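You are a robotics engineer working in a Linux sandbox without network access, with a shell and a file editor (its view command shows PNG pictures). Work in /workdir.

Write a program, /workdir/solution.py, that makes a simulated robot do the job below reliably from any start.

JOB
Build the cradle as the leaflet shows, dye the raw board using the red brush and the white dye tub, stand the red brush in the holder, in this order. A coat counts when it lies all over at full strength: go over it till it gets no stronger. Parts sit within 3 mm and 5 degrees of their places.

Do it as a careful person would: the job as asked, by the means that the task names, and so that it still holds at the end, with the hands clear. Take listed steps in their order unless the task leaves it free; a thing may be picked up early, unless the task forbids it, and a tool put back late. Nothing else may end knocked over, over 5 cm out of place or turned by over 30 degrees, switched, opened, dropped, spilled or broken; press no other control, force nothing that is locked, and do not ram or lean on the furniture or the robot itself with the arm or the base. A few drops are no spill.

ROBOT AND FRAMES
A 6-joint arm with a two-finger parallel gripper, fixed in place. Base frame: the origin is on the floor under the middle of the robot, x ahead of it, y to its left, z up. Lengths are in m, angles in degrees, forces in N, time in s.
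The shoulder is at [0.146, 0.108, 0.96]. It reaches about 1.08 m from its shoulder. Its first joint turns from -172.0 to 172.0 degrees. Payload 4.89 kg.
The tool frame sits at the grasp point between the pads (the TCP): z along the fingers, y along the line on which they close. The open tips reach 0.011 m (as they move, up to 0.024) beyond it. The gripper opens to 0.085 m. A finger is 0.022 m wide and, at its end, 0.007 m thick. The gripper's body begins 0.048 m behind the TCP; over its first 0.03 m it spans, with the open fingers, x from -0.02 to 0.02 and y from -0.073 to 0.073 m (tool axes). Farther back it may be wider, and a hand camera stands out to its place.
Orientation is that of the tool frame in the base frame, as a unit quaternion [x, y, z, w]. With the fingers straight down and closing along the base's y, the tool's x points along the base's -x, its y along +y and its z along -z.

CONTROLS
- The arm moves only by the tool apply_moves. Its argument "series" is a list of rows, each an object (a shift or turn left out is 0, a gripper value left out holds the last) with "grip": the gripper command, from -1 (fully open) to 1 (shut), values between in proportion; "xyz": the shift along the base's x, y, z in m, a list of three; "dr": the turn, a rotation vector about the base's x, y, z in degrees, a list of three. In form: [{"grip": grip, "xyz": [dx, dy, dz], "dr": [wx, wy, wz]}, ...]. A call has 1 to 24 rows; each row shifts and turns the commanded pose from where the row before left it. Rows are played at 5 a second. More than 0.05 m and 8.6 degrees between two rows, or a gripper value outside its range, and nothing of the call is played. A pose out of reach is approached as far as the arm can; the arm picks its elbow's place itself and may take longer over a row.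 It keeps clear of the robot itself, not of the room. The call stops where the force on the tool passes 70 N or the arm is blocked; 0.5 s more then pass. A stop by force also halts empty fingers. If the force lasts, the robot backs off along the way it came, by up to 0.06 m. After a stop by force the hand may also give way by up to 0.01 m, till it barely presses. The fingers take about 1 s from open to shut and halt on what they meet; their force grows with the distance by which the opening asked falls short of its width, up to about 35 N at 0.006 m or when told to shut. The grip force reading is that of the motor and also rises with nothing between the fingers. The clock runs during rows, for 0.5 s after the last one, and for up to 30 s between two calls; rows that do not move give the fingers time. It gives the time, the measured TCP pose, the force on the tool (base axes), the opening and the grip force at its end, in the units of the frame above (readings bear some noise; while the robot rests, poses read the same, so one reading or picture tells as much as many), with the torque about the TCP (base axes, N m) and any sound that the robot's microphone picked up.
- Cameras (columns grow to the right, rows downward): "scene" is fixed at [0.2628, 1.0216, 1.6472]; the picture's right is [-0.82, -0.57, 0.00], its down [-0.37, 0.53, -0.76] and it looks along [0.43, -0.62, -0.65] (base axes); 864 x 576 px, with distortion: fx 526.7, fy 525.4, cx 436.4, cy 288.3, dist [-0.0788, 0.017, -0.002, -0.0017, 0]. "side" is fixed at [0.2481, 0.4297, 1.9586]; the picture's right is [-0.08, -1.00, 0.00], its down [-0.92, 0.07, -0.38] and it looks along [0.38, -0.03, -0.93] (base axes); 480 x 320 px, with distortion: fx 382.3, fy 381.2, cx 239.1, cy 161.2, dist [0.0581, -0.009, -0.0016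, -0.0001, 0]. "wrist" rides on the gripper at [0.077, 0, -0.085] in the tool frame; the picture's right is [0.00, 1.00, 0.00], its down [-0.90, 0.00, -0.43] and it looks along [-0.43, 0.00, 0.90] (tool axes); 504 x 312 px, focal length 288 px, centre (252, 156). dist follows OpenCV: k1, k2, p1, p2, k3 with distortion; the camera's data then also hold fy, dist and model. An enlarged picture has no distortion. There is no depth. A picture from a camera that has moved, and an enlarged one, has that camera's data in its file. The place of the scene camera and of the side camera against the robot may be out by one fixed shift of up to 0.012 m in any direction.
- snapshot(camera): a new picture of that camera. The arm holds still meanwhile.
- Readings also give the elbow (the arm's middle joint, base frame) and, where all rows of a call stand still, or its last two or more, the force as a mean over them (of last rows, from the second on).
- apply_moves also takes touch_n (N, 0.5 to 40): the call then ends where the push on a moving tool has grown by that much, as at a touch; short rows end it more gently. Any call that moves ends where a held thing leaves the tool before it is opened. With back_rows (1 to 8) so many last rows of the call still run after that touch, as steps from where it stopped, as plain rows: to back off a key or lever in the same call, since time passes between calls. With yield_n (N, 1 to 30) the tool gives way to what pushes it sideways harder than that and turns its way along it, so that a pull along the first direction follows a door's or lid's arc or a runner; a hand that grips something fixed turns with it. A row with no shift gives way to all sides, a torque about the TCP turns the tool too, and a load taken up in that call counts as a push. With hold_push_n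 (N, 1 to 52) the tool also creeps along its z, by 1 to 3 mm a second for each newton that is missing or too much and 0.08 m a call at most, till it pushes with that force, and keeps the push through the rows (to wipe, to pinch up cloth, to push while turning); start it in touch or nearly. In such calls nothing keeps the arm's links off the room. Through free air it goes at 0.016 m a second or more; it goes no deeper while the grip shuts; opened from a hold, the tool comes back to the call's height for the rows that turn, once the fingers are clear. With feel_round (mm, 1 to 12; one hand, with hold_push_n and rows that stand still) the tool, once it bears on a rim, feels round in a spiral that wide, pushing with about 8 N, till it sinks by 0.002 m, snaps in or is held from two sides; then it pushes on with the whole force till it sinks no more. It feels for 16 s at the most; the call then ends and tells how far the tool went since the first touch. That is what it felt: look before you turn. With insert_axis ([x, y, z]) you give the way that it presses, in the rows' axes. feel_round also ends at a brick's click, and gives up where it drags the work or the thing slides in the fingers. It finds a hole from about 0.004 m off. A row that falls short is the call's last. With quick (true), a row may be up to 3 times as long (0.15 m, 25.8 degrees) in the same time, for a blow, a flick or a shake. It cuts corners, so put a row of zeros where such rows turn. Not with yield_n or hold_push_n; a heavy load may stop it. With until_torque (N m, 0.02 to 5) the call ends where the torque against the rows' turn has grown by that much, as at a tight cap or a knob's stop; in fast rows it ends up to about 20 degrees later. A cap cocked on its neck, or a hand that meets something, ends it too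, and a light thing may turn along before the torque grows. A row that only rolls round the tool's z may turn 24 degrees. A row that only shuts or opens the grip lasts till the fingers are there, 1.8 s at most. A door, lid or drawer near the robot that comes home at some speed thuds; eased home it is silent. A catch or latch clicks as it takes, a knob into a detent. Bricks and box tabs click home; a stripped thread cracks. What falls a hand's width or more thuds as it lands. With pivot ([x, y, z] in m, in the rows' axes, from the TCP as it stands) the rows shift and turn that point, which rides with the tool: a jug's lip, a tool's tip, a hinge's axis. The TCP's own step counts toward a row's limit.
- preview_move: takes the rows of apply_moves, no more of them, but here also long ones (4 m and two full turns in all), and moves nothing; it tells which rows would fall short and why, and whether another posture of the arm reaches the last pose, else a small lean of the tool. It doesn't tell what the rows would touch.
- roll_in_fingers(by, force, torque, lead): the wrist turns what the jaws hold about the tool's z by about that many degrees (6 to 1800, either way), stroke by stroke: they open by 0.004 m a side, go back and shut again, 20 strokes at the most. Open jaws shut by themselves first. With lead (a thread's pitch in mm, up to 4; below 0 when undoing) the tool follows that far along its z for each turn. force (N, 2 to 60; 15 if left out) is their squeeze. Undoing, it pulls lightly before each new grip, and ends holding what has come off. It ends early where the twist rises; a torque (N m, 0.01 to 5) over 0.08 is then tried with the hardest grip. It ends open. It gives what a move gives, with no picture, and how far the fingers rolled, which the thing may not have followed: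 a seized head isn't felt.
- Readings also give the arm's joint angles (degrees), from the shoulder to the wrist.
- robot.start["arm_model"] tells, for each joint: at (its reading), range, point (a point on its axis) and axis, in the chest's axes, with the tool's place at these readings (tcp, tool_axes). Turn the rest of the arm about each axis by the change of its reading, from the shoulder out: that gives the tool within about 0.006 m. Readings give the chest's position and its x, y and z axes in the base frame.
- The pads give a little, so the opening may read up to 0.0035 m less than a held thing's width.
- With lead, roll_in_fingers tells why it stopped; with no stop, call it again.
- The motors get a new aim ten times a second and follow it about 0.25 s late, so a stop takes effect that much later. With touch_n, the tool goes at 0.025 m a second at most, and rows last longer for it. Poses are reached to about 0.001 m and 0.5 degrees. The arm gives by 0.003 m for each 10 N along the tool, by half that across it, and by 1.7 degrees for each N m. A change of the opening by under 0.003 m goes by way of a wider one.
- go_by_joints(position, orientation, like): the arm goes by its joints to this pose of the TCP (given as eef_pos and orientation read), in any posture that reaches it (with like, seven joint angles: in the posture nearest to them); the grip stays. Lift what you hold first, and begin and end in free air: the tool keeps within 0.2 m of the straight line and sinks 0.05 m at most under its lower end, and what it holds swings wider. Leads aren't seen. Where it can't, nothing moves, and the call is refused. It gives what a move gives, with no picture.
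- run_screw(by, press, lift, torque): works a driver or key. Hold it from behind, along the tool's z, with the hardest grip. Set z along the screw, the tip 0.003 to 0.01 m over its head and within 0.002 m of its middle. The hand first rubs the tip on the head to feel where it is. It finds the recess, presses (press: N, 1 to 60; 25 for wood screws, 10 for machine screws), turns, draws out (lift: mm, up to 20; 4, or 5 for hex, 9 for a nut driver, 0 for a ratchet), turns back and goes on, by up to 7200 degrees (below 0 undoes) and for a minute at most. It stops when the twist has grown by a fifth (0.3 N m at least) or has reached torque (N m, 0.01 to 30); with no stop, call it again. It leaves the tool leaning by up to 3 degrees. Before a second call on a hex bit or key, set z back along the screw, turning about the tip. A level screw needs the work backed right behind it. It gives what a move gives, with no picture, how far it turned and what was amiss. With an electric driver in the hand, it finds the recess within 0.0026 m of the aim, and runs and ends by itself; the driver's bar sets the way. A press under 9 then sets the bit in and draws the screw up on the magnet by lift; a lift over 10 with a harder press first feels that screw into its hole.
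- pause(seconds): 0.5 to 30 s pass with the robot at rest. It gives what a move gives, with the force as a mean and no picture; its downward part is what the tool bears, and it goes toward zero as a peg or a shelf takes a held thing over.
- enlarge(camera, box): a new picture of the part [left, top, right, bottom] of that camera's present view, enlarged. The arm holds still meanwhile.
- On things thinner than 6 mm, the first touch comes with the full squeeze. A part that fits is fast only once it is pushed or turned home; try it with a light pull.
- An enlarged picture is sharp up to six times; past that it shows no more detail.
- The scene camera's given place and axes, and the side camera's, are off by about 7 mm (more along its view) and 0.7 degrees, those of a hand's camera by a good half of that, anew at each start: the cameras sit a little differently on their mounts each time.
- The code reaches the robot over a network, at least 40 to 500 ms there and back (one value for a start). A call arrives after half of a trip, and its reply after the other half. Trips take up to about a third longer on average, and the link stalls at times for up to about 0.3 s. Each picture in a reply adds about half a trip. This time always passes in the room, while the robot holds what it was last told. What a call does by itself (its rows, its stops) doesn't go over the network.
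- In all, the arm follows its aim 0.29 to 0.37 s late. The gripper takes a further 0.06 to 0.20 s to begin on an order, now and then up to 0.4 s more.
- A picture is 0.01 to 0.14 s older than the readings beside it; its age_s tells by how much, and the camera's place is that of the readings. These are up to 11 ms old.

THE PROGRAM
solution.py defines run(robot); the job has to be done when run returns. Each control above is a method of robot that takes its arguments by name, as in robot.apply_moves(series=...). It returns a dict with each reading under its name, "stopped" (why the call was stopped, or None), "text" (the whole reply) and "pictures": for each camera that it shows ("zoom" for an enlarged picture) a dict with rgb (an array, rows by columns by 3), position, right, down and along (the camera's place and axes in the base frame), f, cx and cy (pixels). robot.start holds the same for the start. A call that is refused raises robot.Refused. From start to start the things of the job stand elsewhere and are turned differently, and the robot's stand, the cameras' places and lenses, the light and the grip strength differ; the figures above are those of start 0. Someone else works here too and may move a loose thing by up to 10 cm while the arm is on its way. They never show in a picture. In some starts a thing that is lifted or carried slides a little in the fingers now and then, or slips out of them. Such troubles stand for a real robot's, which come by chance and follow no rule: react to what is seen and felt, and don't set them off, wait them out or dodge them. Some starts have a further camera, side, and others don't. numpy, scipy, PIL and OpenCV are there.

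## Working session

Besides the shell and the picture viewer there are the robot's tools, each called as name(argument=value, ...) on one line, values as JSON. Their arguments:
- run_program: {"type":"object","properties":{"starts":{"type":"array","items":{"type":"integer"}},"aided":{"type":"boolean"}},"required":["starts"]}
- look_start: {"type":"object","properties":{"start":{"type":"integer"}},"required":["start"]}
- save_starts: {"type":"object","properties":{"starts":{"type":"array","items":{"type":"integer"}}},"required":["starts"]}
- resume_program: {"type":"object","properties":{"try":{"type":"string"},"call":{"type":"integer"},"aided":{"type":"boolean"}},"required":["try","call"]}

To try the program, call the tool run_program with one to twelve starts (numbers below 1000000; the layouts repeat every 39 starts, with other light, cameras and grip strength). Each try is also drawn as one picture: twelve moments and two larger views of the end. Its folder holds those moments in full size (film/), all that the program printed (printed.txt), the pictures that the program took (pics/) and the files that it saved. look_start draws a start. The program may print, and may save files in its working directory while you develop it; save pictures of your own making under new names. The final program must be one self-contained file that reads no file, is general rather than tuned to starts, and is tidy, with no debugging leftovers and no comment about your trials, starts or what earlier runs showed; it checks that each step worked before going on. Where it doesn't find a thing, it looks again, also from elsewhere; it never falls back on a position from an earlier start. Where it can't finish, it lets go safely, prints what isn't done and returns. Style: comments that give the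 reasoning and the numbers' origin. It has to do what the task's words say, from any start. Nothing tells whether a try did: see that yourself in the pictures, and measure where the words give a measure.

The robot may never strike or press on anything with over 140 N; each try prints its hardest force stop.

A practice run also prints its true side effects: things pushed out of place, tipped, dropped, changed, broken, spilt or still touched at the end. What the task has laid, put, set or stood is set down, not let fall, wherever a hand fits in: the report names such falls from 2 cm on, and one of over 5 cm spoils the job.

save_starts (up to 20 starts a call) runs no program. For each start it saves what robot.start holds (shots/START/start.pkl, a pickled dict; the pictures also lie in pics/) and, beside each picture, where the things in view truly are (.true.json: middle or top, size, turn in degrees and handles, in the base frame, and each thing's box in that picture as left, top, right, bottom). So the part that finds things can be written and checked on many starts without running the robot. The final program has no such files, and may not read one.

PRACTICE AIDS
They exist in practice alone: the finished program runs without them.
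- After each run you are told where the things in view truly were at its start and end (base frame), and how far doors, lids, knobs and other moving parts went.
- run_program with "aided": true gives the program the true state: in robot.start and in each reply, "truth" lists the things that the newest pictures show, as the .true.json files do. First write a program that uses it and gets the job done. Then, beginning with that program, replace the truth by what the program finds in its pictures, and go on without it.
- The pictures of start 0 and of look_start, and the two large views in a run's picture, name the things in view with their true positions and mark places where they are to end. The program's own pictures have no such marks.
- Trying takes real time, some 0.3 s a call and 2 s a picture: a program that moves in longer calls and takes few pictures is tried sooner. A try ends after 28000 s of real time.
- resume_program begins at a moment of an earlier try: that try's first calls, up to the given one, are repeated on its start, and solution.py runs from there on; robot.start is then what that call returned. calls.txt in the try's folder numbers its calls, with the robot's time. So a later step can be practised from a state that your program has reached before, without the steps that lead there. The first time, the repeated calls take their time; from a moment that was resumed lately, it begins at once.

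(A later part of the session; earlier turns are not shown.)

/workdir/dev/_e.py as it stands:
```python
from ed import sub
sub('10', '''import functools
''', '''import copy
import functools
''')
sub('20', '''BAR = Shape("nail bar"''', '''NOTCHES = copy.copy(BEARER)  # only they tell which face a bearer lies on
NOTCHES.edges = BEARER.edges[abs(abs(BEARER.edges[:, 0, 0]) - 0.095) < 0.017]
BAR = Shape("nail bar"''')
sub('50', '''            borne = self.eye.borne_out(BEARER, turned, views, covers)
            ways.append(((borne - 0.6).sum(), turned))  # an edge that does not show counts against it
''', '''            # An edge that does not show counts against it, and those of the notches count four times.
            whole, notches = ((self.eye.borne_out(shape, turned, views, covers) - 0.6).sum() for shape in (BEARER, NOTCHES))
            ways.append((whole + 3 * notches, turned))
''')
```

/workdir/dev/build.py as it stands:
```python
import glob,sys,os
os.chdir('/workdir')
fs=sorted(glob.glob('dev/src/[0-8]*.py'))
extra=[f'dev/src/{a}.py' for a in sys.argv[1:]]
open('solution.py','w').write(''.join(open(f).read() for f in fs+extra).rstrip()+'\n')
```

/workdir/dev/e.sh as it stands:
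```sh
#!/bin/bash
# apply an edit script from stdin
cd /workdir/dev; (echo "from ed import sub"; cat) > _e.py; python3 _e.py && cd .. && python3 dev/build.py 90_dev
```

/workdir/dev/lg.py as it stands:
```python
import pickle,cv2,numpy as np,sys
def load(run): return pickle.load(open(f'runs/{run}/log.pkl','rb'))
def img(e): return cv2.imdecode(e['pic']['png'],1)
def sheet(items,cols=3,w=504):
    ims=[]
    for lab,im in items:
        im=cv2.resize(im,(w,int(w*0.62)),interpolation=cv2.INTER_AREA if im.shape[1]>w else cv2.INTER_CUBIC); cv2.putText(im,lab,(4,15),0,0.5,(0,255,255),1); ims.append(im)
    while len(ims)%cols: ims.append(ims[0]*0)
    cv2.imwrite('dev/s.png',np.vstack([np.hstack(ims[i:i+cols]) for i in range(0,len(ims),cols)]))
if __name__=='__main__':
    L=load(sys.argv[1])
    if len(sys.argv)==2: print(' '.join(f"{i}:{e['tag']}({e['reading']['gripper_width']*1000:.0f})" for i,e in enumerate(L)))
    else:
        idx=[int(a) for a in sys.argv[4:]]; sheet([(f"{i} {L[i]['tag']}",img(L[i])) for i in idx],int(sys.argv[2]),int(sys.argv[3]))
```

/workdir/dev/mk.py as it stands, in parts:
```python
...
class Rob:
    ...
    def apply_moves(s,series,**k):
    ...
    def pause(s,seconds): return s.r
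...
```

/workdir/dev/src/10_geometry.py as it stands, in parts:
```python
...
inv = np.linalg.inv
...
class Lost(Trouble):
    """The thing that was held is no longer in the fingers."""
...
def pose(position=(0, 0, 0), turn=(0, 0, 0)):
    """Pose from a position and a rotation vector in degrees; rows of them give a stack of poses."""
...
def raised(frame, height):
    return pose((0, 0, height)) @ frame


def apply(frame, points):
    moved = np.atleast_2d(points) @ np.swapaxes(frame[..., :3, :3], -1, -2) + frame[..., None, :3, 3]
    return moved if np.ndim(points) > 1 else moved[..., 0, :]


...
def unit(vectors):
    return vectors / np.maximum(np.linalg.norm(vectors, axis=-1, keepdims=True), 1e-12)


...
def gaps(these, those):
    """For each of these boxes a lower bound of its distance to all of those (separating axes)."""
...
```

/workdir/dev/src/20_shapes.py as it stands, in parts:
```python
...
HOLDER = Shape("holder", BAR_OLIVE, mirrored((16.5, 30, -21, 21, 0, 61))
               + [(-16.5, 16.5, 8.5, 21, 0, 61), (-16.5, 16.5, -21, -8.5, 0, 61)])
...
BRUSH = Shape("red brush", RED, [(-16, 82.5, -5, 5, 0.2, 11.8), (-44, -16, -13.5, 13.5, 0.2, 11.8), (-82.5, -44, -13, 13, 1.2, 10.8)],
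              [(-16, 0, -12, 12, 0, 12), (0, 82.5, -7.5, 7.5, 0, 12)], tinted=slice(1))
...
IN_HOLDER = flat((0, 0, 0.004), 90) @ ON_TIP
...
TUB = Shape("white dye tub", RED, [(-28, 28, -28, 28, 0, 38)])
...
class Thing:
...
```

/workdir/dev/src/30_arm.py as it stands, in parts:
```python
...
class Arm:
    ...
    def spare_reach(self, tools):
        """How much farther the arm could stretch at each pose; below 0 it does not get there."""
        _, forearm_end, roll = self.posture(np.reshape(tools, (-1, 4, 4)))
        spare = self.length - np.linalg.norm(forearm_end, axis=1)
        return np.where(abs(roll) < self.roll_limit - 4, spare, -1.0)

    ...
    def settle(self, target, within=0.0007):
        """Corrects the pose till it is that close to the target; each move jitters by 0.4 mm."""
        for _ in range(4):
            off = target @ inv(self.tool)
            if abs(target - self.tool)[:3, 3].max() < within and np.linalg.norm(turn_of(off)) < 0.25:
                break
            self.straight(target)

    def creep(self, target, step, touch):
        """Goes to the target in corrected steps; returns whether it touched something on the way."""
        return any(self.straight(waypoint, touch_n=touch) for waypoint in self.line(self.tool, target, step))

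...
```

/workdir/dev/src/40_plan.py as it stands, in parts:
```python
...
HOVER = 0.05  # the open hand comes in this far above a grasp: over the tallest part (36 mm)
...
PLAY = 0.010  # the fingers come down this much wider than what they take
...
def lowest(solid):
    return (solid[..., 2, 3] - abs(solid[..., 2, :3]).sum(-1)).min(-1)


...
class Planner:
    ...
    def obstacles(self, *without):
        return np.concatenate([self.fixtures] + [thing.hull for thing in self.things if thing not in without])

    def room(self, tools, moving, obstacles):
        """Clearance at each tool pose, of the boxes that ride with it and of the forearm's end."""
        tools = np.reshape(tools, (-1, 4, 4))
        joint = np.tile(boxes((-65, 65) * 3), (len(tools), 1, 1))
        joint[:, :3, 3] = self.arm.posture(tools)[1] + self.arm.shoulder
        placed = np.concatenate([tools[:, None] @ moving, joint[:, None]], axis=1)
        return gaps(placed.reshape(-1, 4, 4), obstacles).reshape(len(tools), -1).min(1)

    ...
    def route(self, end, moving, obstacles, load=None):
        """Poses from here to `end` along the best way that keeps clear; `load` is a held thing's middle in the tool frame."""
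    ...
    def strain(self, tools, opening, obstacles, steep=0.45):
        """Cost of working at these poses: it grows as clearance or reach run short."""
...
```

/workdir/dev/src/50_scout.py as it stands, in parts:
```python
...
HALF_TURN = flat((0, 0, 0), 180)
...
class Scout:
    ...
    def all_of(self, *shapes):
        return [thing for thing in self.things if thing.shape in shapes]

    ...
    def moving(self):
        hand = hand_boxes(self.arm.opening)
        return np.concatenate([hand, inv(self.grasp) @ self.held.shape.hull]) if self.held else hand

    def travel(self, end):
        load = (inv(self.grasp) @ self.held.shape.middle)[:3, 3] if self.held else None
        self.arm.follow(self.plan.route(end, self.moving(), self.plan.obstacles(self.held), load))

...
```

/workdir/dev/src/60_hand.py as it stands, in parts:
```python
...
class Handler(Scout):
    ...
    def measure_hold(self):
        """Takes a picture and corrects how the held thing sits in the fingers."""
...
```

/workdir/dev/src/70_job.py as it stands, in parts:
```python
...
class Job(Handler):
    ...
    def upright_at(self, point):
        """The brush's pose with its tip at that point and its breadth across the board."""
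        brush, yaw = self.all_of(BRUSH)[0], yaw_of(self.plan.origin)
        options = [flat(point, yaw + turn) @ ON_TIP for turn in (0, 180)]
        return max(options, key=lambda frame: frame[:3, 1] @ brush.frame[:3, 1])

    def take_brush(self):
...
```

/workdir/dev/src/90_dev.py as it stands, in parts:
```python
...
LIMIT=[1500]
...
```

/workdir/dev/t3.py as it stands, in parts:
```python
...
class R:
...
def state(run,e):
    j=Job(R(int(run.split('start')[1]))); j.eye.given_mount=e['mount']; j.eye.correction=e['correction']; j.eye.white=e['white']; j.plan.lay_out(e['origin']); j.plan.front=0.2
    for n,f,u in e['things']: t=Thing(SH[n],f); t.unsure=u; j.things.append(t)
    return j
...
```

View /workdir/dev/s1.png

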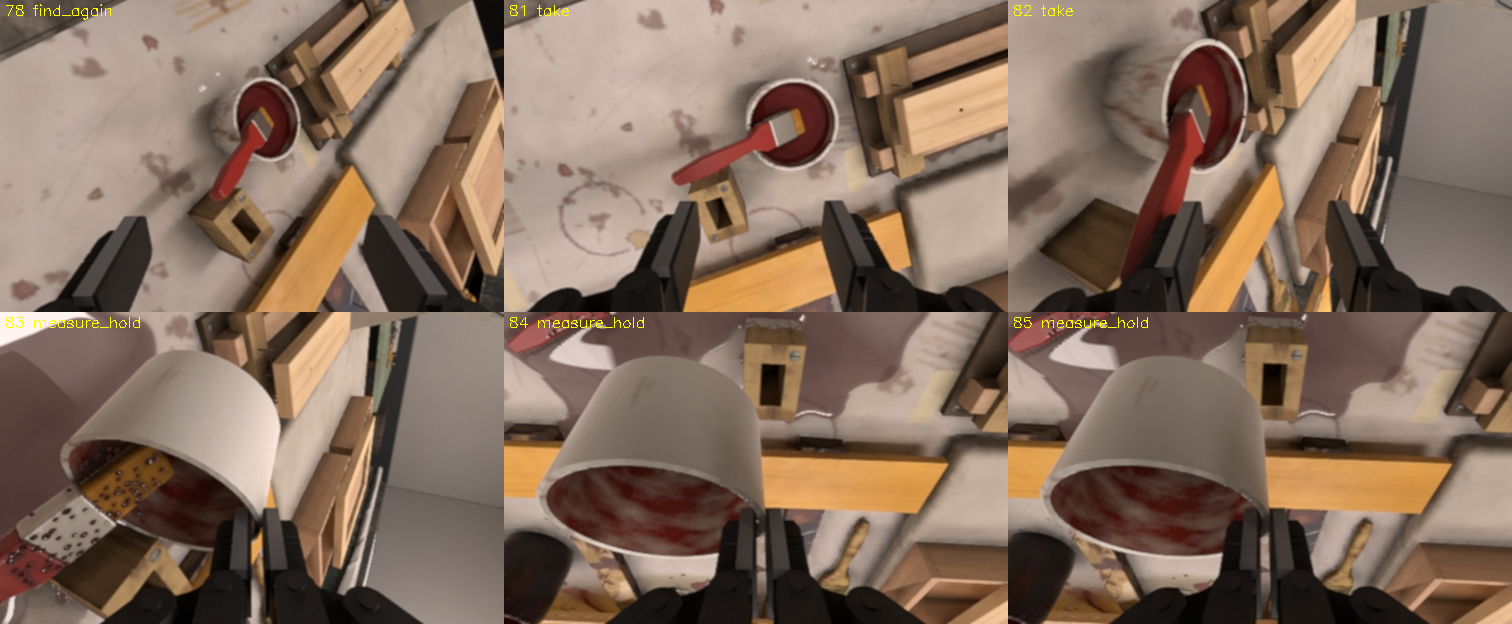

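View /workdir/dev/s.png

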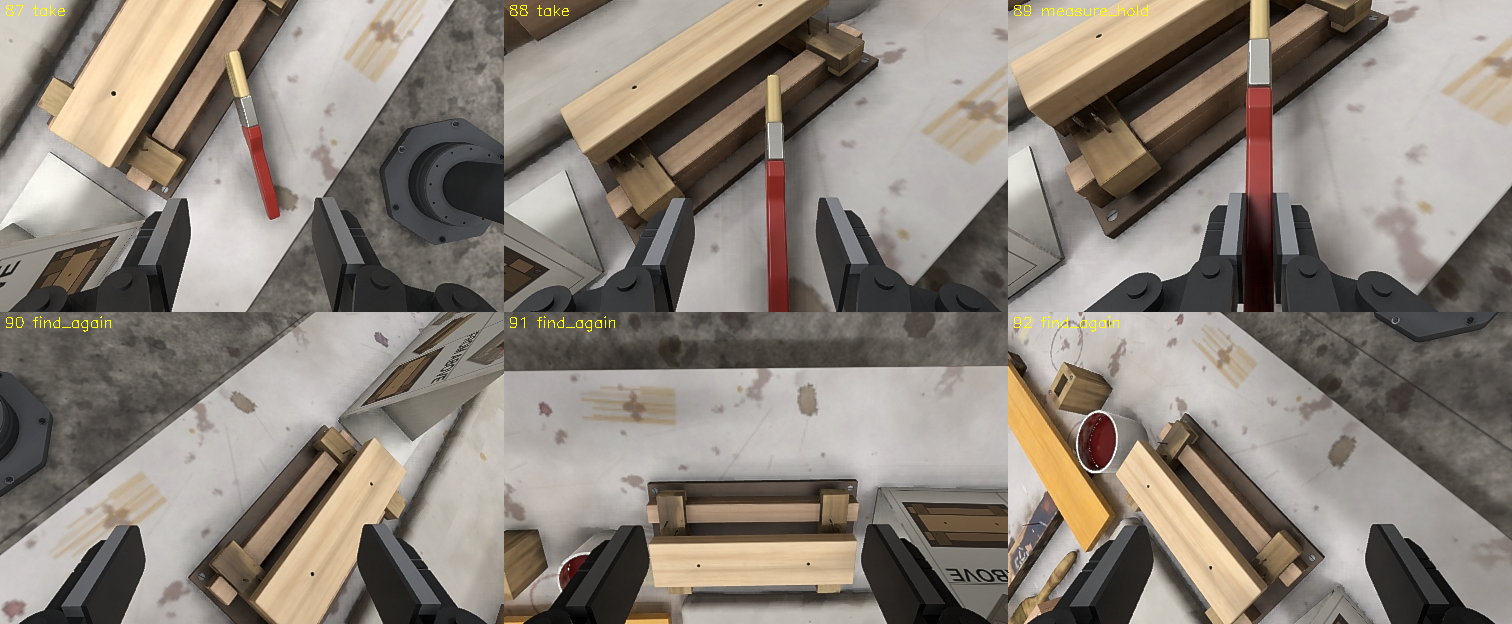

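```bash
cd /workdir; cat dev/t3.py | head -40; python3 - <<'EOF'
import sys; sys.path.insert(0,'dev')
from lg import *
from scipy.spatial.transform import Rotation as R
L=load('025_start23')
for i in (82,83):
    r=L[i]['reading']; print(i,r['clock'],r['eef_pos'],R.from_quat(r['orientation']).as_matrix().round(2).T.tolist(),r['gripper_width'])
EOF
awk '$0 ~ /10[5-9][0-9]\.[0-9]/' runs/025_start23/calls.txt | cut -c1-220 | head -30
```

```text
# replay of hunts on look_round triples of a log: every loose thing near the middle is searched as if lost
import sys,time; sys.path[:0]=['.','dev']
import lg,pickle,solution as S
from solution import *
from solution import _truth_of
SH={s.name:s for s in (PLATE,LEAFLET,HOLDER,BRUSH,TUB,BOARD,BEARER,BAR)}
class R:
    def __init__(s,n): s.start=pickle.load(open(f'shots/{n%39}/start.pkl','rb'))
def state(run,e):
    j=Job(R(int(run.split('start')[1]))); j.eye.given_mount=e['mount']; j.eye.correction=e['correction']; j.eye.white=e['white']; j.plan.lay_out(e['origin']); j.plan.front=0.2
    for n,f,u in e['things']: t=Thing(SH[n],f); t.unsure=u; j.things.append(t)
    return j
def view(j,e,i=0):
    p=dict(e['pic']); p['rgb']=lg.img(e)[:,:,::-1].copy(); v=View(j.eye,p,e['reading']['gripper_width']); v.index=i; return v
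if __name__=='__main__':
    run=sys.argv[1]; L=lg.load(run)
    for i in map(int,sys.argv[2:]):
        j=state(run,L[i]); V=[view(j,L[k],k) for k in(i,i+1,i+2)]; T=[x for k in(i,i+1,i+2) for x in L[k]['truth']]
        cam=V[1].camera; c=cam[:3,3]+cam[:3,2]*(0.83-cam[2,3])/cam[2,2]
        lost=[t for t in j.things if t.unsure]
        for t in lost+[t for t in j.all_of(TUB,BRUSH,*PARTS) if not t.unsure and np.linalg.norm(t.centre[:2]-c[:2])<0.16]:
            t0=time.time(); sc,f=j.hunt(t,V,pose(c)@boxes((-200,200,-200,200,-30,130))[0])
            print(run,i,'LOST' if t.unsure else '',t.shape.name,round(float(sc),2),f'{np.linalg.norm(f[:2,3]-c[:2])*1000:.0f}mm '+_truth_of(Thing(t.shape,f),T,0) if f is not None else None,f'{time.time()-t0:.0f}s',flush=True)
            if t.unsure and f is not None and sc>CERTAIN: t.frame,t.unsure=f,False
82 1071.1 [0.868, -0.0024, 0.9382] [[-0.95, 0.33, 0.03], [0.18, 0.45, 0.87], [0.27, 0.83, -0.49]] 0.0523
83 1099.0 [0.8698, -0.0012, 0.9318] [[-0.94, 0.33, 0.02], [0.18, 0.45, 0.88], [0.28, 0.83, -0.48]] 0.0057
429 1061.0 s apply_moves
430 1066.1 s apply_moves
431 1066.4 s snapshot
432 1071.1 s apply_moves
433 1071.4 s snapshot
434 1073.4 s apply_moves
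435 1074.9 s apply_moves
436 1076.3 s apply_moves
437 1077.7 s apply_moves
438 1079.6 s apply_moves
439 1081.4 s apply_moves
440 1083.3 s apply_moves
441 1085.1 s apply_moves
442 1086.7 s apply_moves
443 1088.3 s apply_moves
444 1089.8 s apply_moves
445 1091.3 s apply_moves
446 1093.1 s apply_moves
447 1094.9 s apply_moves
448 1097.1 s apply_moves
449 1099.0 s apply_moves
450 1099.2 s snapshot
```

```bash
cd /workdir; cat dev/t12.py dev/t13.py; cat dev/src/10_geometry.py | sed -n 1,104p
```

```text
# what would the planner do with the lost brush of a log (its pose hunted anew)?
import sys; sys.path[:0]=['.','dev']
from t3 import *
from solution import _truth_of
def show(g,F): return 'none' if g.frame is None else f"c{g.cost:.1f} w{g.width*1000:.0f} roll{g.roll} at {(g.frame[:3,3]*1000).round()} z {(F@g.frame)[:3,2].round(2)}"
for run,i in eval(sys.argv[1]):
    L=lg.load(run); j=state(run,L[i]); V=[view(j,L[k],k) for k in(i,i+1,i+2)]; T=[x for k in(i,i+1,i+2) for x in L[k]['truth']]
    cam=V[1].camera; c=cam[:3,3]+cam[:3,2]*(0.83-cam[2,3])/cam[2,2]; b=j.all_of(BRUSH)[0]; t0=time.time()
    sc,f=j.hunt(b,V,pose(c)@boxes((-200,200,-200,200,-30,130))[0])
    print(run,i,round(float(sc),2),None if f is None else _truth_of(Thing(BRUSH,f),T,0)+f' up {f[2,:3].round(2)}',f'{time.time()-t0:.0f}s',flush=True)
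    if f is None: continue
    b.frame,b.unsure=f,False; goals=[j.all_of(HOLDER)[0].frame@t@IN_HOLDER for t in(np.eye(4),HALF_TURN)]; t0=time.time()
    W=j.plan.ways_to_take(b,f); g=min((j.plan.best_for(b,W,[G]) for G in goals),key=lambda g:g.cost); print('   ways',len(W),W and show(W[0],f),'| direct',show(g,f),f'{time.time()-t0:.0f}s',flush=True)
    if g.cost>7 and W:
        g,s=j.plan.by_way_of(b,W,goals); print('   staged',show(g,f),None if s is None else ((apply(inv(j.plan.origin),s[:3,3])*1000).round(),s[2,:3].round(1),round(yaw_of(s))),f'{time.time()-t0:.0f}s',flush=True)
# coverage: random resting places of a fallen brush / part
import sys; sys.path[:0]=['.','dev']
from mk import *
kind,seed,count=sys.argv[1],int(sys.argv[2]),int(sys.argv[3]); rng=np.random.default_rng(seed); res=[]; bad=[]
def setup(n):
    j=Mock(n); j.sweep=lambda *a:None; j.look_at=lambda *a:None; j.survey(); return j
for k in range(count):
    n=int(rng.integers(25)); j=setup(n); O=j.plan.origin; tub,holder=j.all_of(TUB)[0],j.all_of(HOLDER)[0]
    parts=[p for sh in (BEARER,BAR,BOARD) for p in j.all_of(sh)]
    done=5 if kind=='brush' else int(rng.integers(5))
    if kind!='brush':
        if rng.random()<.5: parts[:2]=parts[1::-1]
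        if rng.random()<.5: parts[2:4]=parts[3:1:-1]
    for p,(sh,seat) in zip(parts[:done],SEATS): p.frame=O@seat
    t=j.all_of(BRUSH)[0] if kind=='brush' else parts[done]; home=t.frame; mode=''
    goals=[holder.frame@u@IN_HOLDER for u in(np.eye(4),HALF_TURN)] if kind=='brush' else j.goals(*SEATS[done])
    for _ in range(5000):
        if kind=='brush':
            P=[holder.place,tub.place,O[:3,3]]; a,b=rng.choice(3,2,replace=False); s=rng.random(); p=P[a]*s+P[b]*(1-s); yaw=rng.uniform(0,360)
            if k%5==0: mode='tub'; f=flat(tub.place,yaw)@pose((-0.034,0,0.035),(0,-20,0))@pose(np.negative(TIP)); break
            f=flat(np.append(p[:2]+rng.normal(size=2)*0.025,0.8),yaw)@pose((0.07,0,0))
        else:
            s=rng.random()**2; f=flat(np.append((home[:2,3]*(1-s)+goals[0][:2,3]*s)+rng.normal(size=2)*0.012,0.8),yaw_of(home)+rng.normal()*8)
        obst=np.concatenate([j.plan.obstacles(t)[2:],j.plan.ground[1:]])
        if gaps(f@t.shape.hull,obst).min()>0 and apply(inv(O),f[:3,3])[1]<0.19: break
    t.frame=f; t0=time.time(); W=j.plan.ways_to_take(t,f); g=min((j.plan.best_for(t,W,[G]) for G in goals),key=lambda g:g.cost); r='direct'
    if g.cost>7 and W:
        g2,s=j.plan.by_way_of(t,W,goals)
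        if g2.cost+1<g.cost: g,r=g2,'staged'
    if g.frame is None: r='NOGRASP' if not W else 'NOSPOT'; bad.append((n,done,t.shape.name,f,[(x.shape.name,x.frame) for x in j.things],O,j.things.index(t)))
    res.append(r)
    if r.isupper() or time.time()-t0>15: print(n,t.shape.name,mode,r,(apply(inv(O),f[:3,3])*1000).round(),round(yaw_of(inv(O)@f)),f'c{g.cost:.1f} {time.time()-t0:.0f}s',flush=True)
import collections; print(kind,collections.Counter(res)); pickle.dump(bad,open(f'dev/bad_{kind}{seed}.pkl','wb'))
import copy
import functools
import itertools

import cv2
import numpy as np
from scipy.spatial.transform import Rotation

MM = 0.001
inv = np.linalg.inv


class Trouble(Exception):
    """A step did not work; the text says which and how."""


class Lost(Trouble):
    """The thing that was held is no longer in the fingers."""


# ---------------------------------------------------------------- geometry
# A pose is a 4 x 4 matrix. A box is the 4 x 4 matrix that maps the cube [-1, 1]^3 onto it,
# so that `pose @ boxes` moves boxes.

def pose(position=(0, 0, 0), turn=(0, 0, 0)):
    """Pose from a position and a rotation vector in degrees; rows of them give a stack of poses."""
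    result = np.zeros(np.broadcast_shapes(np.shape(position), np.shape(turn))[:-1] + (4, 4))
    result[..., :3, :3] = Rotation.from_rotvec(turn, degrees=True).as_matrix()
    result[..., :3, 3] = position
    result[..., 3, 3] = 1
    return result


def flat(position, yaw):
    return pose(position, np.multiply.outer(yaw, (0, 0, 1)))


def raised(frame, height):
    return pose((0, 0, height)) @ frame


def apply(frame, points):
    moved = np.atleast_2d(points) @ np.swapaxes(frame[..., :3, :3], -1, -2) + frame[..., None, :3, 3]
    return moved if np.ndim(points) > 1 else moved[..., 0, :]


def turn_of(frame):
    return Rotation.from_matrix(frame[:3, :3]).as_rotvec(degrees=True)


def yaw_of(frame):
    return np.degrees(np.arctan2(frame[1, 0], frame[0, 0]))


def wrap(angle):
    return (angle + 180) % 360 - 180


def unit(vectors):
    return vectors / np.maximum(np.linalg.norm(vectors, axis=-1, keepdims=True), 1e-12)


def boxes(*spans):
    """Boxes from spans (x0, x1, y0, y1, z0, z1) in mm."""
    spans = np.reshape(spans, (-1, 3, 2)) * MM
    result = np.tile(np.eye(4), (len(spans), 1, 1))
    result[:, range(3), range(3)] = abs(spans[:, :, 1] - spans[:, :, 0]) / 2
    result[:, :3, 3] = spans.mean(axis=2)
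    return result


def gaps(these, those):
    """For each of these boxes a lower bound of its distance to all of those (separating axes)."""
    apart = those[None, :, :3, 3] - these[:, None, :3, 3]
    extent = abs(these[:, :3, :3]).sum(2)[:, None] + abs(those[:, :3, :3]).sum(2)[None]
    gap = (abs(apart) - extent).max(2)
    i, j = np.nonzero(gap < 0.04)  # farther pairs need no closer test
    a, b = these[i, :3, :3], those[j, :3, :3]
    edges_a, edges_b = a.transpose(0, 2, 1), b.transpose(0, 2, 1)
    crossed = np.cross(edges_a[:, :, None], edges_b[:, None]).reshape(-1, 9, 3)
    axes = unit(np.concatenate([edges_a, edges_b, crossed], axis=1))
    along = abs(axes @ apart[i, j, :, None])[..., 0] - abs(axes @ a).sum(2) - abs(axes @ b).sum(2)
    along[np.linalg.norm(axes, axis=2) < 0.5] = -np.inf  # parallel edges give no axis
    gap[i, j] = np.maximum(gap[i, j], along.max(1))
    return gap.min(1)


def blocked(eye, points, solid):
    """Which points are hidden from the eye by one of the boxes."""
    to_cube = inv(solid)
    origin = apply(to_cube, eye)
    ray = np.einsum("bij,nj->nbi", to_cube[:, :3, :3], points - eye) + 1e-12
    one, other = (-1 - origin) / ray, (1 - origin) / ray
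    enter, leave = np.minimum(one, other).max(2), np.maximum(one, other).min(2)
    return ((enter < np.minimum(leave, 1)) & (leave > 0)).any(1)


def swollen(solid, by):
    """The boxes, larger by that much on every side."""
    result = solid.copy()
    result[:, :3, :3] *= 1 + by / np.linalg.norm(solid[:, :3, :3], axis=1, keepdims=True)
    return result
```

```bash
cd /workdir; dev/e.sh <<'EOF'
sub('40','''def holds(shape):''','''def backed(tools, distance):
    """Tool poses drawn back as steeply as they can be without a pad brushing what lies between the fingers."""
    across = tools[..., :3, 1]
    return pose(distance * unit((0, 0, 1) - across * across[..., 2:])) @ tools


def holds(shape):''')
sub('40','''self.arm.spare_reach(raised(tools, HOVER)))''','''self.arm.spare_reach(backed(tools, HOVER)))''')
sub('40','''self.room(raised(tools[usable], up), hand, obstacles) for up in (0, HOVER)]''','''self.room(backed(tools[usable], up), hand, obstacles) for up in (0, HOVER)]''')
sub('40','''                total = costs + abs(roll) / 0.6 + self.strain(tools, width + PLAY, self.obstacles(part))
''','''                # Pads that shut from above and below would lever a leaning part, and with it what it leans on.
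                total = costs + abs(roll) / 0.6 + 5 * tools[:, 2, 1] ** 2 + self.strain(tools, width + PLAY, self.obstacles(part))
''')
sub('60','''[tool, raised(tool, HOVER)], hand_boxes''','''[tool, backed(tool, HOVER)], hand_boxes''')
sub('60','''return raised(tool, max(HOVER,''','''return backed(tool, max(HOVER,''')
sub('50','''        return (gaps(frame @ shape.solid[:1], large).min() > -0.006
''','''        return (gaps(frame @ shape.solid[:1], large).min() > -0.006 and lowest(frame @ shape.solid) > self.plan.bench - 0.008
''')
EOF
python3 dev/t12.py "[('025_start23',75),('025_start9',81)]" 2>&1 | tail; python3 dev/lg.py 025_start9 | tr ' ' '\n' | sed -n 88,112p | tr '\n' ' '
cat > dev/t18.py <<'EOF'
import sys; sys.path[:0]=['.','dev']
from t3 import *
run,i=sys.argv[1],int(sys.argv[2]); L=lg.load(run); e=L[i]; j=state(run,e); j.arm.reading=e['reading']; b=j.all_of(BRUSH)[0]; j.held=b; j.grasp=e['held'][1]; j.plan.front=0.19
O=j.plan.origin
for t in (np.eye(4),HALF_TURN):
    G=j.all_of(HOLDER)[0].frame@t@IN_HOLDER; end=raised(G@j.grasp,0.07)
    if j.arm.spare_reach(end)[0]<0: continue
    load=(inv(j.grasp)@BRUSH.middle)[:3,3]
    try: P=j.plan.route(end,j.moving(),j.plan.obstacles(b),load)
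    except Trouble as x: print(x); continue
    print([tuple((apply(inv(O)@p,load)*1000).round().astype(int).tolist()) for p in P[::2]])
EOF
python3 dev/t18.py 025_start9 89
```

```text
025_start23 75 1.57 err [-0.1 -1.8 -2.4] tilt 65/63 up [0.43 0.04 0.9 ] 10s
   ways 2940 c1.5 w16 roll0 at [59.  0. 20.] z [ 0.02  0.76 -0.65] | direct c2.5 w16 roll0 at [39.  0. 20.] z [ 0.02  0.76 -0.65] 4s
025_start9 81 1.59 err [ 1.1  0.  -1.3] tilt 105/104 up [-0.25  0.95  0.19] 9s
   ways 1976 c1.1 w12 roll0 at [34. 18.  6.] z [-0.41  0.52 -0.75] | direct c1.7 w12 roll0 at [55. 20.  6.] z [ 0.73 -0.47 -0.49] 3s
87:take(52) 88:take(52) 89:measure_hold(12) 90:find_again(85) 91:find_again(85) 92:find_again(85) 93:find_again(85) 94:find_again(85) 95:find_again(85) 96:sweep(85) 97:sweep(85) 98:sweep(85) 99:find_again(85) 100:find_again(85) 101:find_again(85) 102:sweep(85) 103:sweep(85) 104:sweep(85) 105:sweep(85) 106:find_again(85) 107:find_again(85) 108:find_again(85) 109:take(52) 110:find_again(85) 111:find_again(85) [(32, 113, 75), (32, 113, 128), (32, 113, 180), (32, 113, 206), (-26, 113, 206), (-83, 113, 206), (-140, 113, 206), (-198, 113, 206), (-255, 113, 206), (-312, 113, 206), (-341, 113, 206), (-346, 109, 200), (-350, 106, 193), (-352, 104, 187), (-352, 101, 181), (-350, 99, 176), (-347, 95, 171), (-342, 90, 166), (-336, 84, 163), (-329, 76, 159), (-323, 66, 157), (-317, 54, 155), (-311, 40, 154), (-307, 26, 153), (-305, 10, 154), (-304, -7, 155), (-305, -23, 156)]
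```

```bash
cd /workdir; dev/e.sh <<'EOF'
sub('40','''            z, x = max(a[2], b[2]) + rise, min(a[0], b[0]) - back
            for xa, xb in ((a[0] - back, b[0] - back), (x, x)):
''','''            z = max(a[2], b[2]) + rise
            for xa, xb in np.array([(a[0], b[0]), (a[0], a[0]), (b[0], b[0])]) - back:
''')
EOF
time python3 dev/t18.py 025_start9 89; cat dev/mm.sh; sed -n 1,60p dev/t9.py
```

```text
[(32, 104, 77), (32, 87, 133), (32, 70, 188), (32, 61, 216), (-26, 61, 216), (-83, 61, 216), (-140, 61, 216), (-198, 61, 216), (-255, 61, 216), (-312, 61, 216), (-341, 61, 216), (-346, 60, 209), (-350, 61, 202), (-352, 62, 195), (-352, 63, 189), (-350, 63, 183), (-347, 63, 177), (-342, 61, 172), (-336, 58, 168), (-329, 53, 164), (-323, 46, 160), (-317, 38, 158), (-311, 28, 156), (-307, 16, 155), (-305, 3, 155), (-304, -10, 155), (-305, -23, 156)]
#!/bin/bash
cd /workdir; export OMP_NUM_THREADS=1
timeout 560 python3 -W ignore dev/mk.py $1 0 1 2 3 4 5 6 7 8 9 10 11 > dev/o1.txt 2>&1 &
timeout 560 python3 -W ignore dev/mk.py $1 12 13 14 15 16 17 18 19 20 21 22 23 24 > dev/o2.txt 2>&1; wait; cat dev/o1.txt dev/o2.txt | sed 's/earer //g; s/l bar //g; s/board //; s/brush //; s/ r0//g'
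import sys; sys.path[:0]=['.','dev']
from mk import *
_r=Planner.route
def route(s,end,moving,obst,load=None):
    P=_r(s,end,moving,obst,load)
    if load is not None:
        c=apply(inv(s.origin),apply(np.array([s.arm.tool]+P),load))*1000
        if c[:,1].max()>max(175,c[0,1]+5,c[-1,1]+5) or c[:,2].max()>max(c[0,2],c[-1,2])+45:
            ends=[i for i in range(1,len(c)) if np.allclose(c[i],c[i-1])]
            print('  route',[c[i].round().astype(int).tolist() for i in [0]+ends],'yaw',round(yaw_of(s.arm.tool@DOWN)),round(yaw_of(end@DOWN)),'roll',s.arm.posture(np.array([s.arm.tool,end]))[2].round(),'z',s.arm.tool[:3,2].round(2),end[:3,2].round(2))
    return P
Planner.route=route
Job.dye=lambda s:setattr(s,'coated',True)
for n,leaf in eval(sys.argv[1]): go(Mock(n,leaf))
real	0m2.095s
user	0m2.132s
sys	0m0.177s
```

```bash
cd /workdir; python3 dev/build.py; time dev/mm.sh "(361,37)" | cut -c1-200; cat dev/drop.sh; cat dev/sm.sh
```

```text
0 (361, 37) ok c0.6 t15 h111|c1.6 t15 h31|c4.5 t40 h52|c0.8 t0 h52|c0.5 t0 h78|c0.3 t25|[ 0. 30. 92.] h56 edge 23 high 111 tub 0 t367 cpu 45
1 (361, 37) ok c0.6 t15 h41|c0.6 t15 h31|c3.2 t40 h52|c1.3 t25 h52|c0.5 t0 h78|c0.3 t25|[-0. 30. 92.] h56 edge 52 high 78 tub 0 t352 cpu 50
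2 (361, 37) ok c0.6 t15 h41|c1.7 t0 h31|c3.3 t40 h52|c1.0 t0 h52|c0.5 t0 h78|c0.3 t25|[-0. 30. 92.] h56 edge 55 high 78 tub 0 t362 cpu 38
3 (361, 37) ok c0.6 t15 h41|c0.6 t15 h31|c3.2 t40 h77|c0.8 t0 h77|c0.5 t0 h78|c0.3 t25|[-0. 30. 92.] h56 edge 43 high 78 tub 0 t369 cpu 45
4 (361, 37) ok c0.8 t25 h41|c3.3 r5 t0 h40|c3.1 t40 h52|c0.7 t0 h70|c0.5 t0 h78|c0.3 t25|[-0. 30. 92.] h56 edge 61 high 78 tub 0 t366 cpu 34
5 (361, 37) ok c0.6 t15 h41|c0.6 t15 h31|c3.2 t40 h52|c0.9 t0 h52|c0.5 t0 h78|c0.3 t25|[-0. 30. 92.] h56 edge 49 high 78 tub 0 t368 cpu 41
6 (361, 37) ok c0.6 t15 h41|c0.6 t15 h31|c3.9 t0 h70|c3.0 t40 h52|c1.0 tnan h52|c0.5 t0 h78|c0.3 t25|[-0. 30. 92.] h56 edge 52 high 78 tub 0 t396 cpu 58
7 (361, 37) ok c0.8 t25 h111|c0.6 t10 h31|c3.4 t35 h52|c0.8 t0 h52|c0.5 t0 h78|c0.3 t25|[-0. 30. 92.] h56 edge 36 high 111 tub 0 t383 cpu 40
8 (361, 37) ok c0.6 t15 h41|c0.6 t15 h31|c3.2 t40 h52|c0.8 t0 h52|c0.5 t0 h78|c0.3 t25|[-0. 30. 92.] h56 edge 47 high 78 tub 0 t354 cpu 43
9 (361, 37) ok c1.9 t15 h41|c0.6 t15 h31|c3.2 t40 h52|c0.7 t0 h52|c0.5 t0 h78|c0.3 t25|[-0. 30. 92.] h56 edge 46 high 78 tub 0 t357 cpu 44
10 (361, 37) ok c0.6 t10 h111|c0.6 t10 h31|c3.2 t40 h52|c0.8 t0 h52|c0.5 t0 h78|c0.3 t25|[-0. 30. 92.] h56 edge 43 high 111 tub 0 t353 cpu 44
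11 (361, 37) ok c0.6 t15 h41|c4.1 r5 t15 h40|c3.1 t40 h52|c0.9 t0 h52|c0.5 t0 h78|c0.3 t25|[ 0. 30. 92.] h56 edge 56 high 78 tub 0 t364 cpu 35
12 (361, 37) ok c0.8 t25 h151|c1.1 t5 h81|c3.1 t40 h77|c0.8 t0 h52|c0.6 t10 h78|c0.3 t25|[-0. 30. 92.] h56 edge 47 high 151 tub 0 t364 cpu 42
13 (361, 37) ok c0.9 t10 h111|c0.6 t10 h31|c3.3 t40 h52|c0.8 t0 h42|c0.5 t0 h78|c0.3 t25|[-0. 30. 92.] h56 edge 44 high 111 tub 0 t372 cpu 44
14 (361, 37) ok c0.6 t15 h41|c0.6 t15 h31|c3.2 t40 h52|c0.8 t0 h52|c0.5 t0 h78|c0.3 t25|[ 0. 30. 92.] h56 edge 50 high 78 tub 0 t364 cpu 41
15 (361, 37) ok c0.7 t15 h41|c0.6 t15 h31|c3.2 t40 h52|c5.8 r5 t15 h51|c0.5 t0 h78|c0.3 t25|[-0. 30. 92.] h56 edge 52 high 78 tub 0 t364 cpu 43
16 (361, 37) ok c0.6 t15 h111|c0.6 t15 h31|c3.3 t40 h52|c0.7 t0 h52|c0.6 t0 h78|c0.3 t25|[ 0. 30. 92.] h56 edge 42 high 111 tub 0 t386 cpu 40
17 (361, 37) ok c0.6 t10 h111|c2.6 r5 t10 h31|c3.0 t40 h52|c0.7 t0 h52|c0.5 t0 h78|c0.3 t25|[ 0. 30. 92.] h56 edge 46 high 111 tub 0 t355 cpu 41
18 (361, 37) ok c2.7 t10 h111|c0.6 t10 h31|c3.2 t40 h52|c0.6 t0 h77|c0.5 t0 h78|c0.3 t25|[-0. 30. 92.] h56 edge 42 high 111 tub 0 t361 cpu 45
19 (361, 37) ok c1.0 t30 h41|c0.6 t10 h31|c3.1 t40 h52|c0.7 t0 h52|c0.5 t0 h78|c0.3 t25|[-0. 30. 92.] h56 edge 49 high 78 tub 0 t348 cpu 39
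20 (361, 37) ok c0.6 t15 h111|c2.3 r5 t15 h31|c3.2 t40 h52|c0.8 t0 h52|c0.5 t0 h78|c0.3 t25|[-0. 30. 92.] h56 edge 43 high 111 tub 0 t349 cpu 45
21 (361, 37) ok c3.2 t15 h51|c0.6 t15 h31|c3.2 t40 h52|c0.9 t0 h52|c0.5 t0 h78|c0.3 t25|[ 0. 30. 92.] h56 edge 63 high 78 tub 0 t356 cpu 43
22 (361, 37) ok c0.6 t15 h41|c0.6 t15 h31|c3.2 t40 h52|c0.9 t0 h52|c0.5 t0 h78|c0.3 t25|[-0. 30. 92.] h56 edge 51 high 78 tub 0 t373 cpu 42
23 (361, 37) ok c1.9 t35 h41|c1.6 t20 h31|c3.0 t40 h77|c0.8 t0 h77|c0.6 t10 h78|c0.3 t25|[-0. 30. 92.] h56 edge 53 high 78 tub 0 t356 cpu 33
24 (361, 37) ok c0.6 t10 h41|c2.3 r5 t10 h31|c3.2 t40 h52|c0.8 t0 h52|c0.5 t0 h78|c0.3 t25|[-0. 30. 92.] h56 edge 52 high 78 tub 0 t372 cpu 40
#!/bin/bash
cd /workdir; python3 dev/build.py 90_dev 96_drop; sed -i "s/__MODE__/$1/; s/__SEED__/${2:-0}/" solution.py; python3 -c "import solution"
#!/bin/bash
# short story of runs
for r in "$@"; do echo "== $r"; grep -E "DROP|Setback|^take|found|leaflet|caught|felt|shove|Done|Not done|Error" runs/$r/printed.txt | sed 's/  */ /g; s/nail bar/bar/g; s/Setback: /!/; s/ roll 0//; s/ w 0\.0[0-9]* / /; s/it slipped out of the fingers/slip/; s/ F \[.*//' | cut -c1-${W:-84} | uniq | head -${N:-60}; done
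real	9m0.728s
user	15m59.854s
sys	1m14.159s
```

```bash
cd /workdir; cat > dev/src/98_tub.py <<'EOF'


# test: the brush is let go of in and around the tub and holder; nothing is built
LIMIT[0]=1500
_T=dict(n=0,rng=None)
Job.open_seat=lambda s:None
Job.occupant=lambda s,shape,seat:Thing(shape,s.plan.origin@seat)
Job.inspect=lambda s:True
def _tub_dye(self):
    if _T['rng'] is None: _T['rng']=np.random.default_rng(int(self.arm.robot.start['pictures']['wrist']['rgb'].sum())+1)
    rng=_T['rng']; arm=self.arm
    if _T['n']>=5 or arm.reading['clock']>1000: self.coated=True; return
    if not self.held: self.take_brush()
    tub=self.all_of(TUB)[0]; _T['n']+=1; self.shades.append(0)
    tool=lambda h,o=(0,0):self.upright_at(tub.place+(*o,h))@self.grasp
    if rng.random()<0.5:
        h=rng.uniform(0.014,0.07); self.travel(tool(0.08)); self.measure_hold(); arm.settle(tool(0.08),0.003); arm.creep(tool(h),0.035,touch=3); o=np.zeros(2)
    else:
        h=0.08; o=rng.normal(size=2)*0.02; self.travel(tool(h,o))
    print('DROP tub',round(h*1000),(o*1000).round(),'t',arm.reading['clock']); arm.last=arm.tool
    arm.reading=arm.robot.apply_moves(series=[{'grip':1.0}]); arm.reading=arm.robot.pause(seconds=1); arm.holding=0
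    raise Lost('it slipped out of the fingers')
Job.dye=_tub_dye
EOF
python3 dev/build.py 90_dev 98_tub; python3 -c "import solution"
```

```text
(no output)
```

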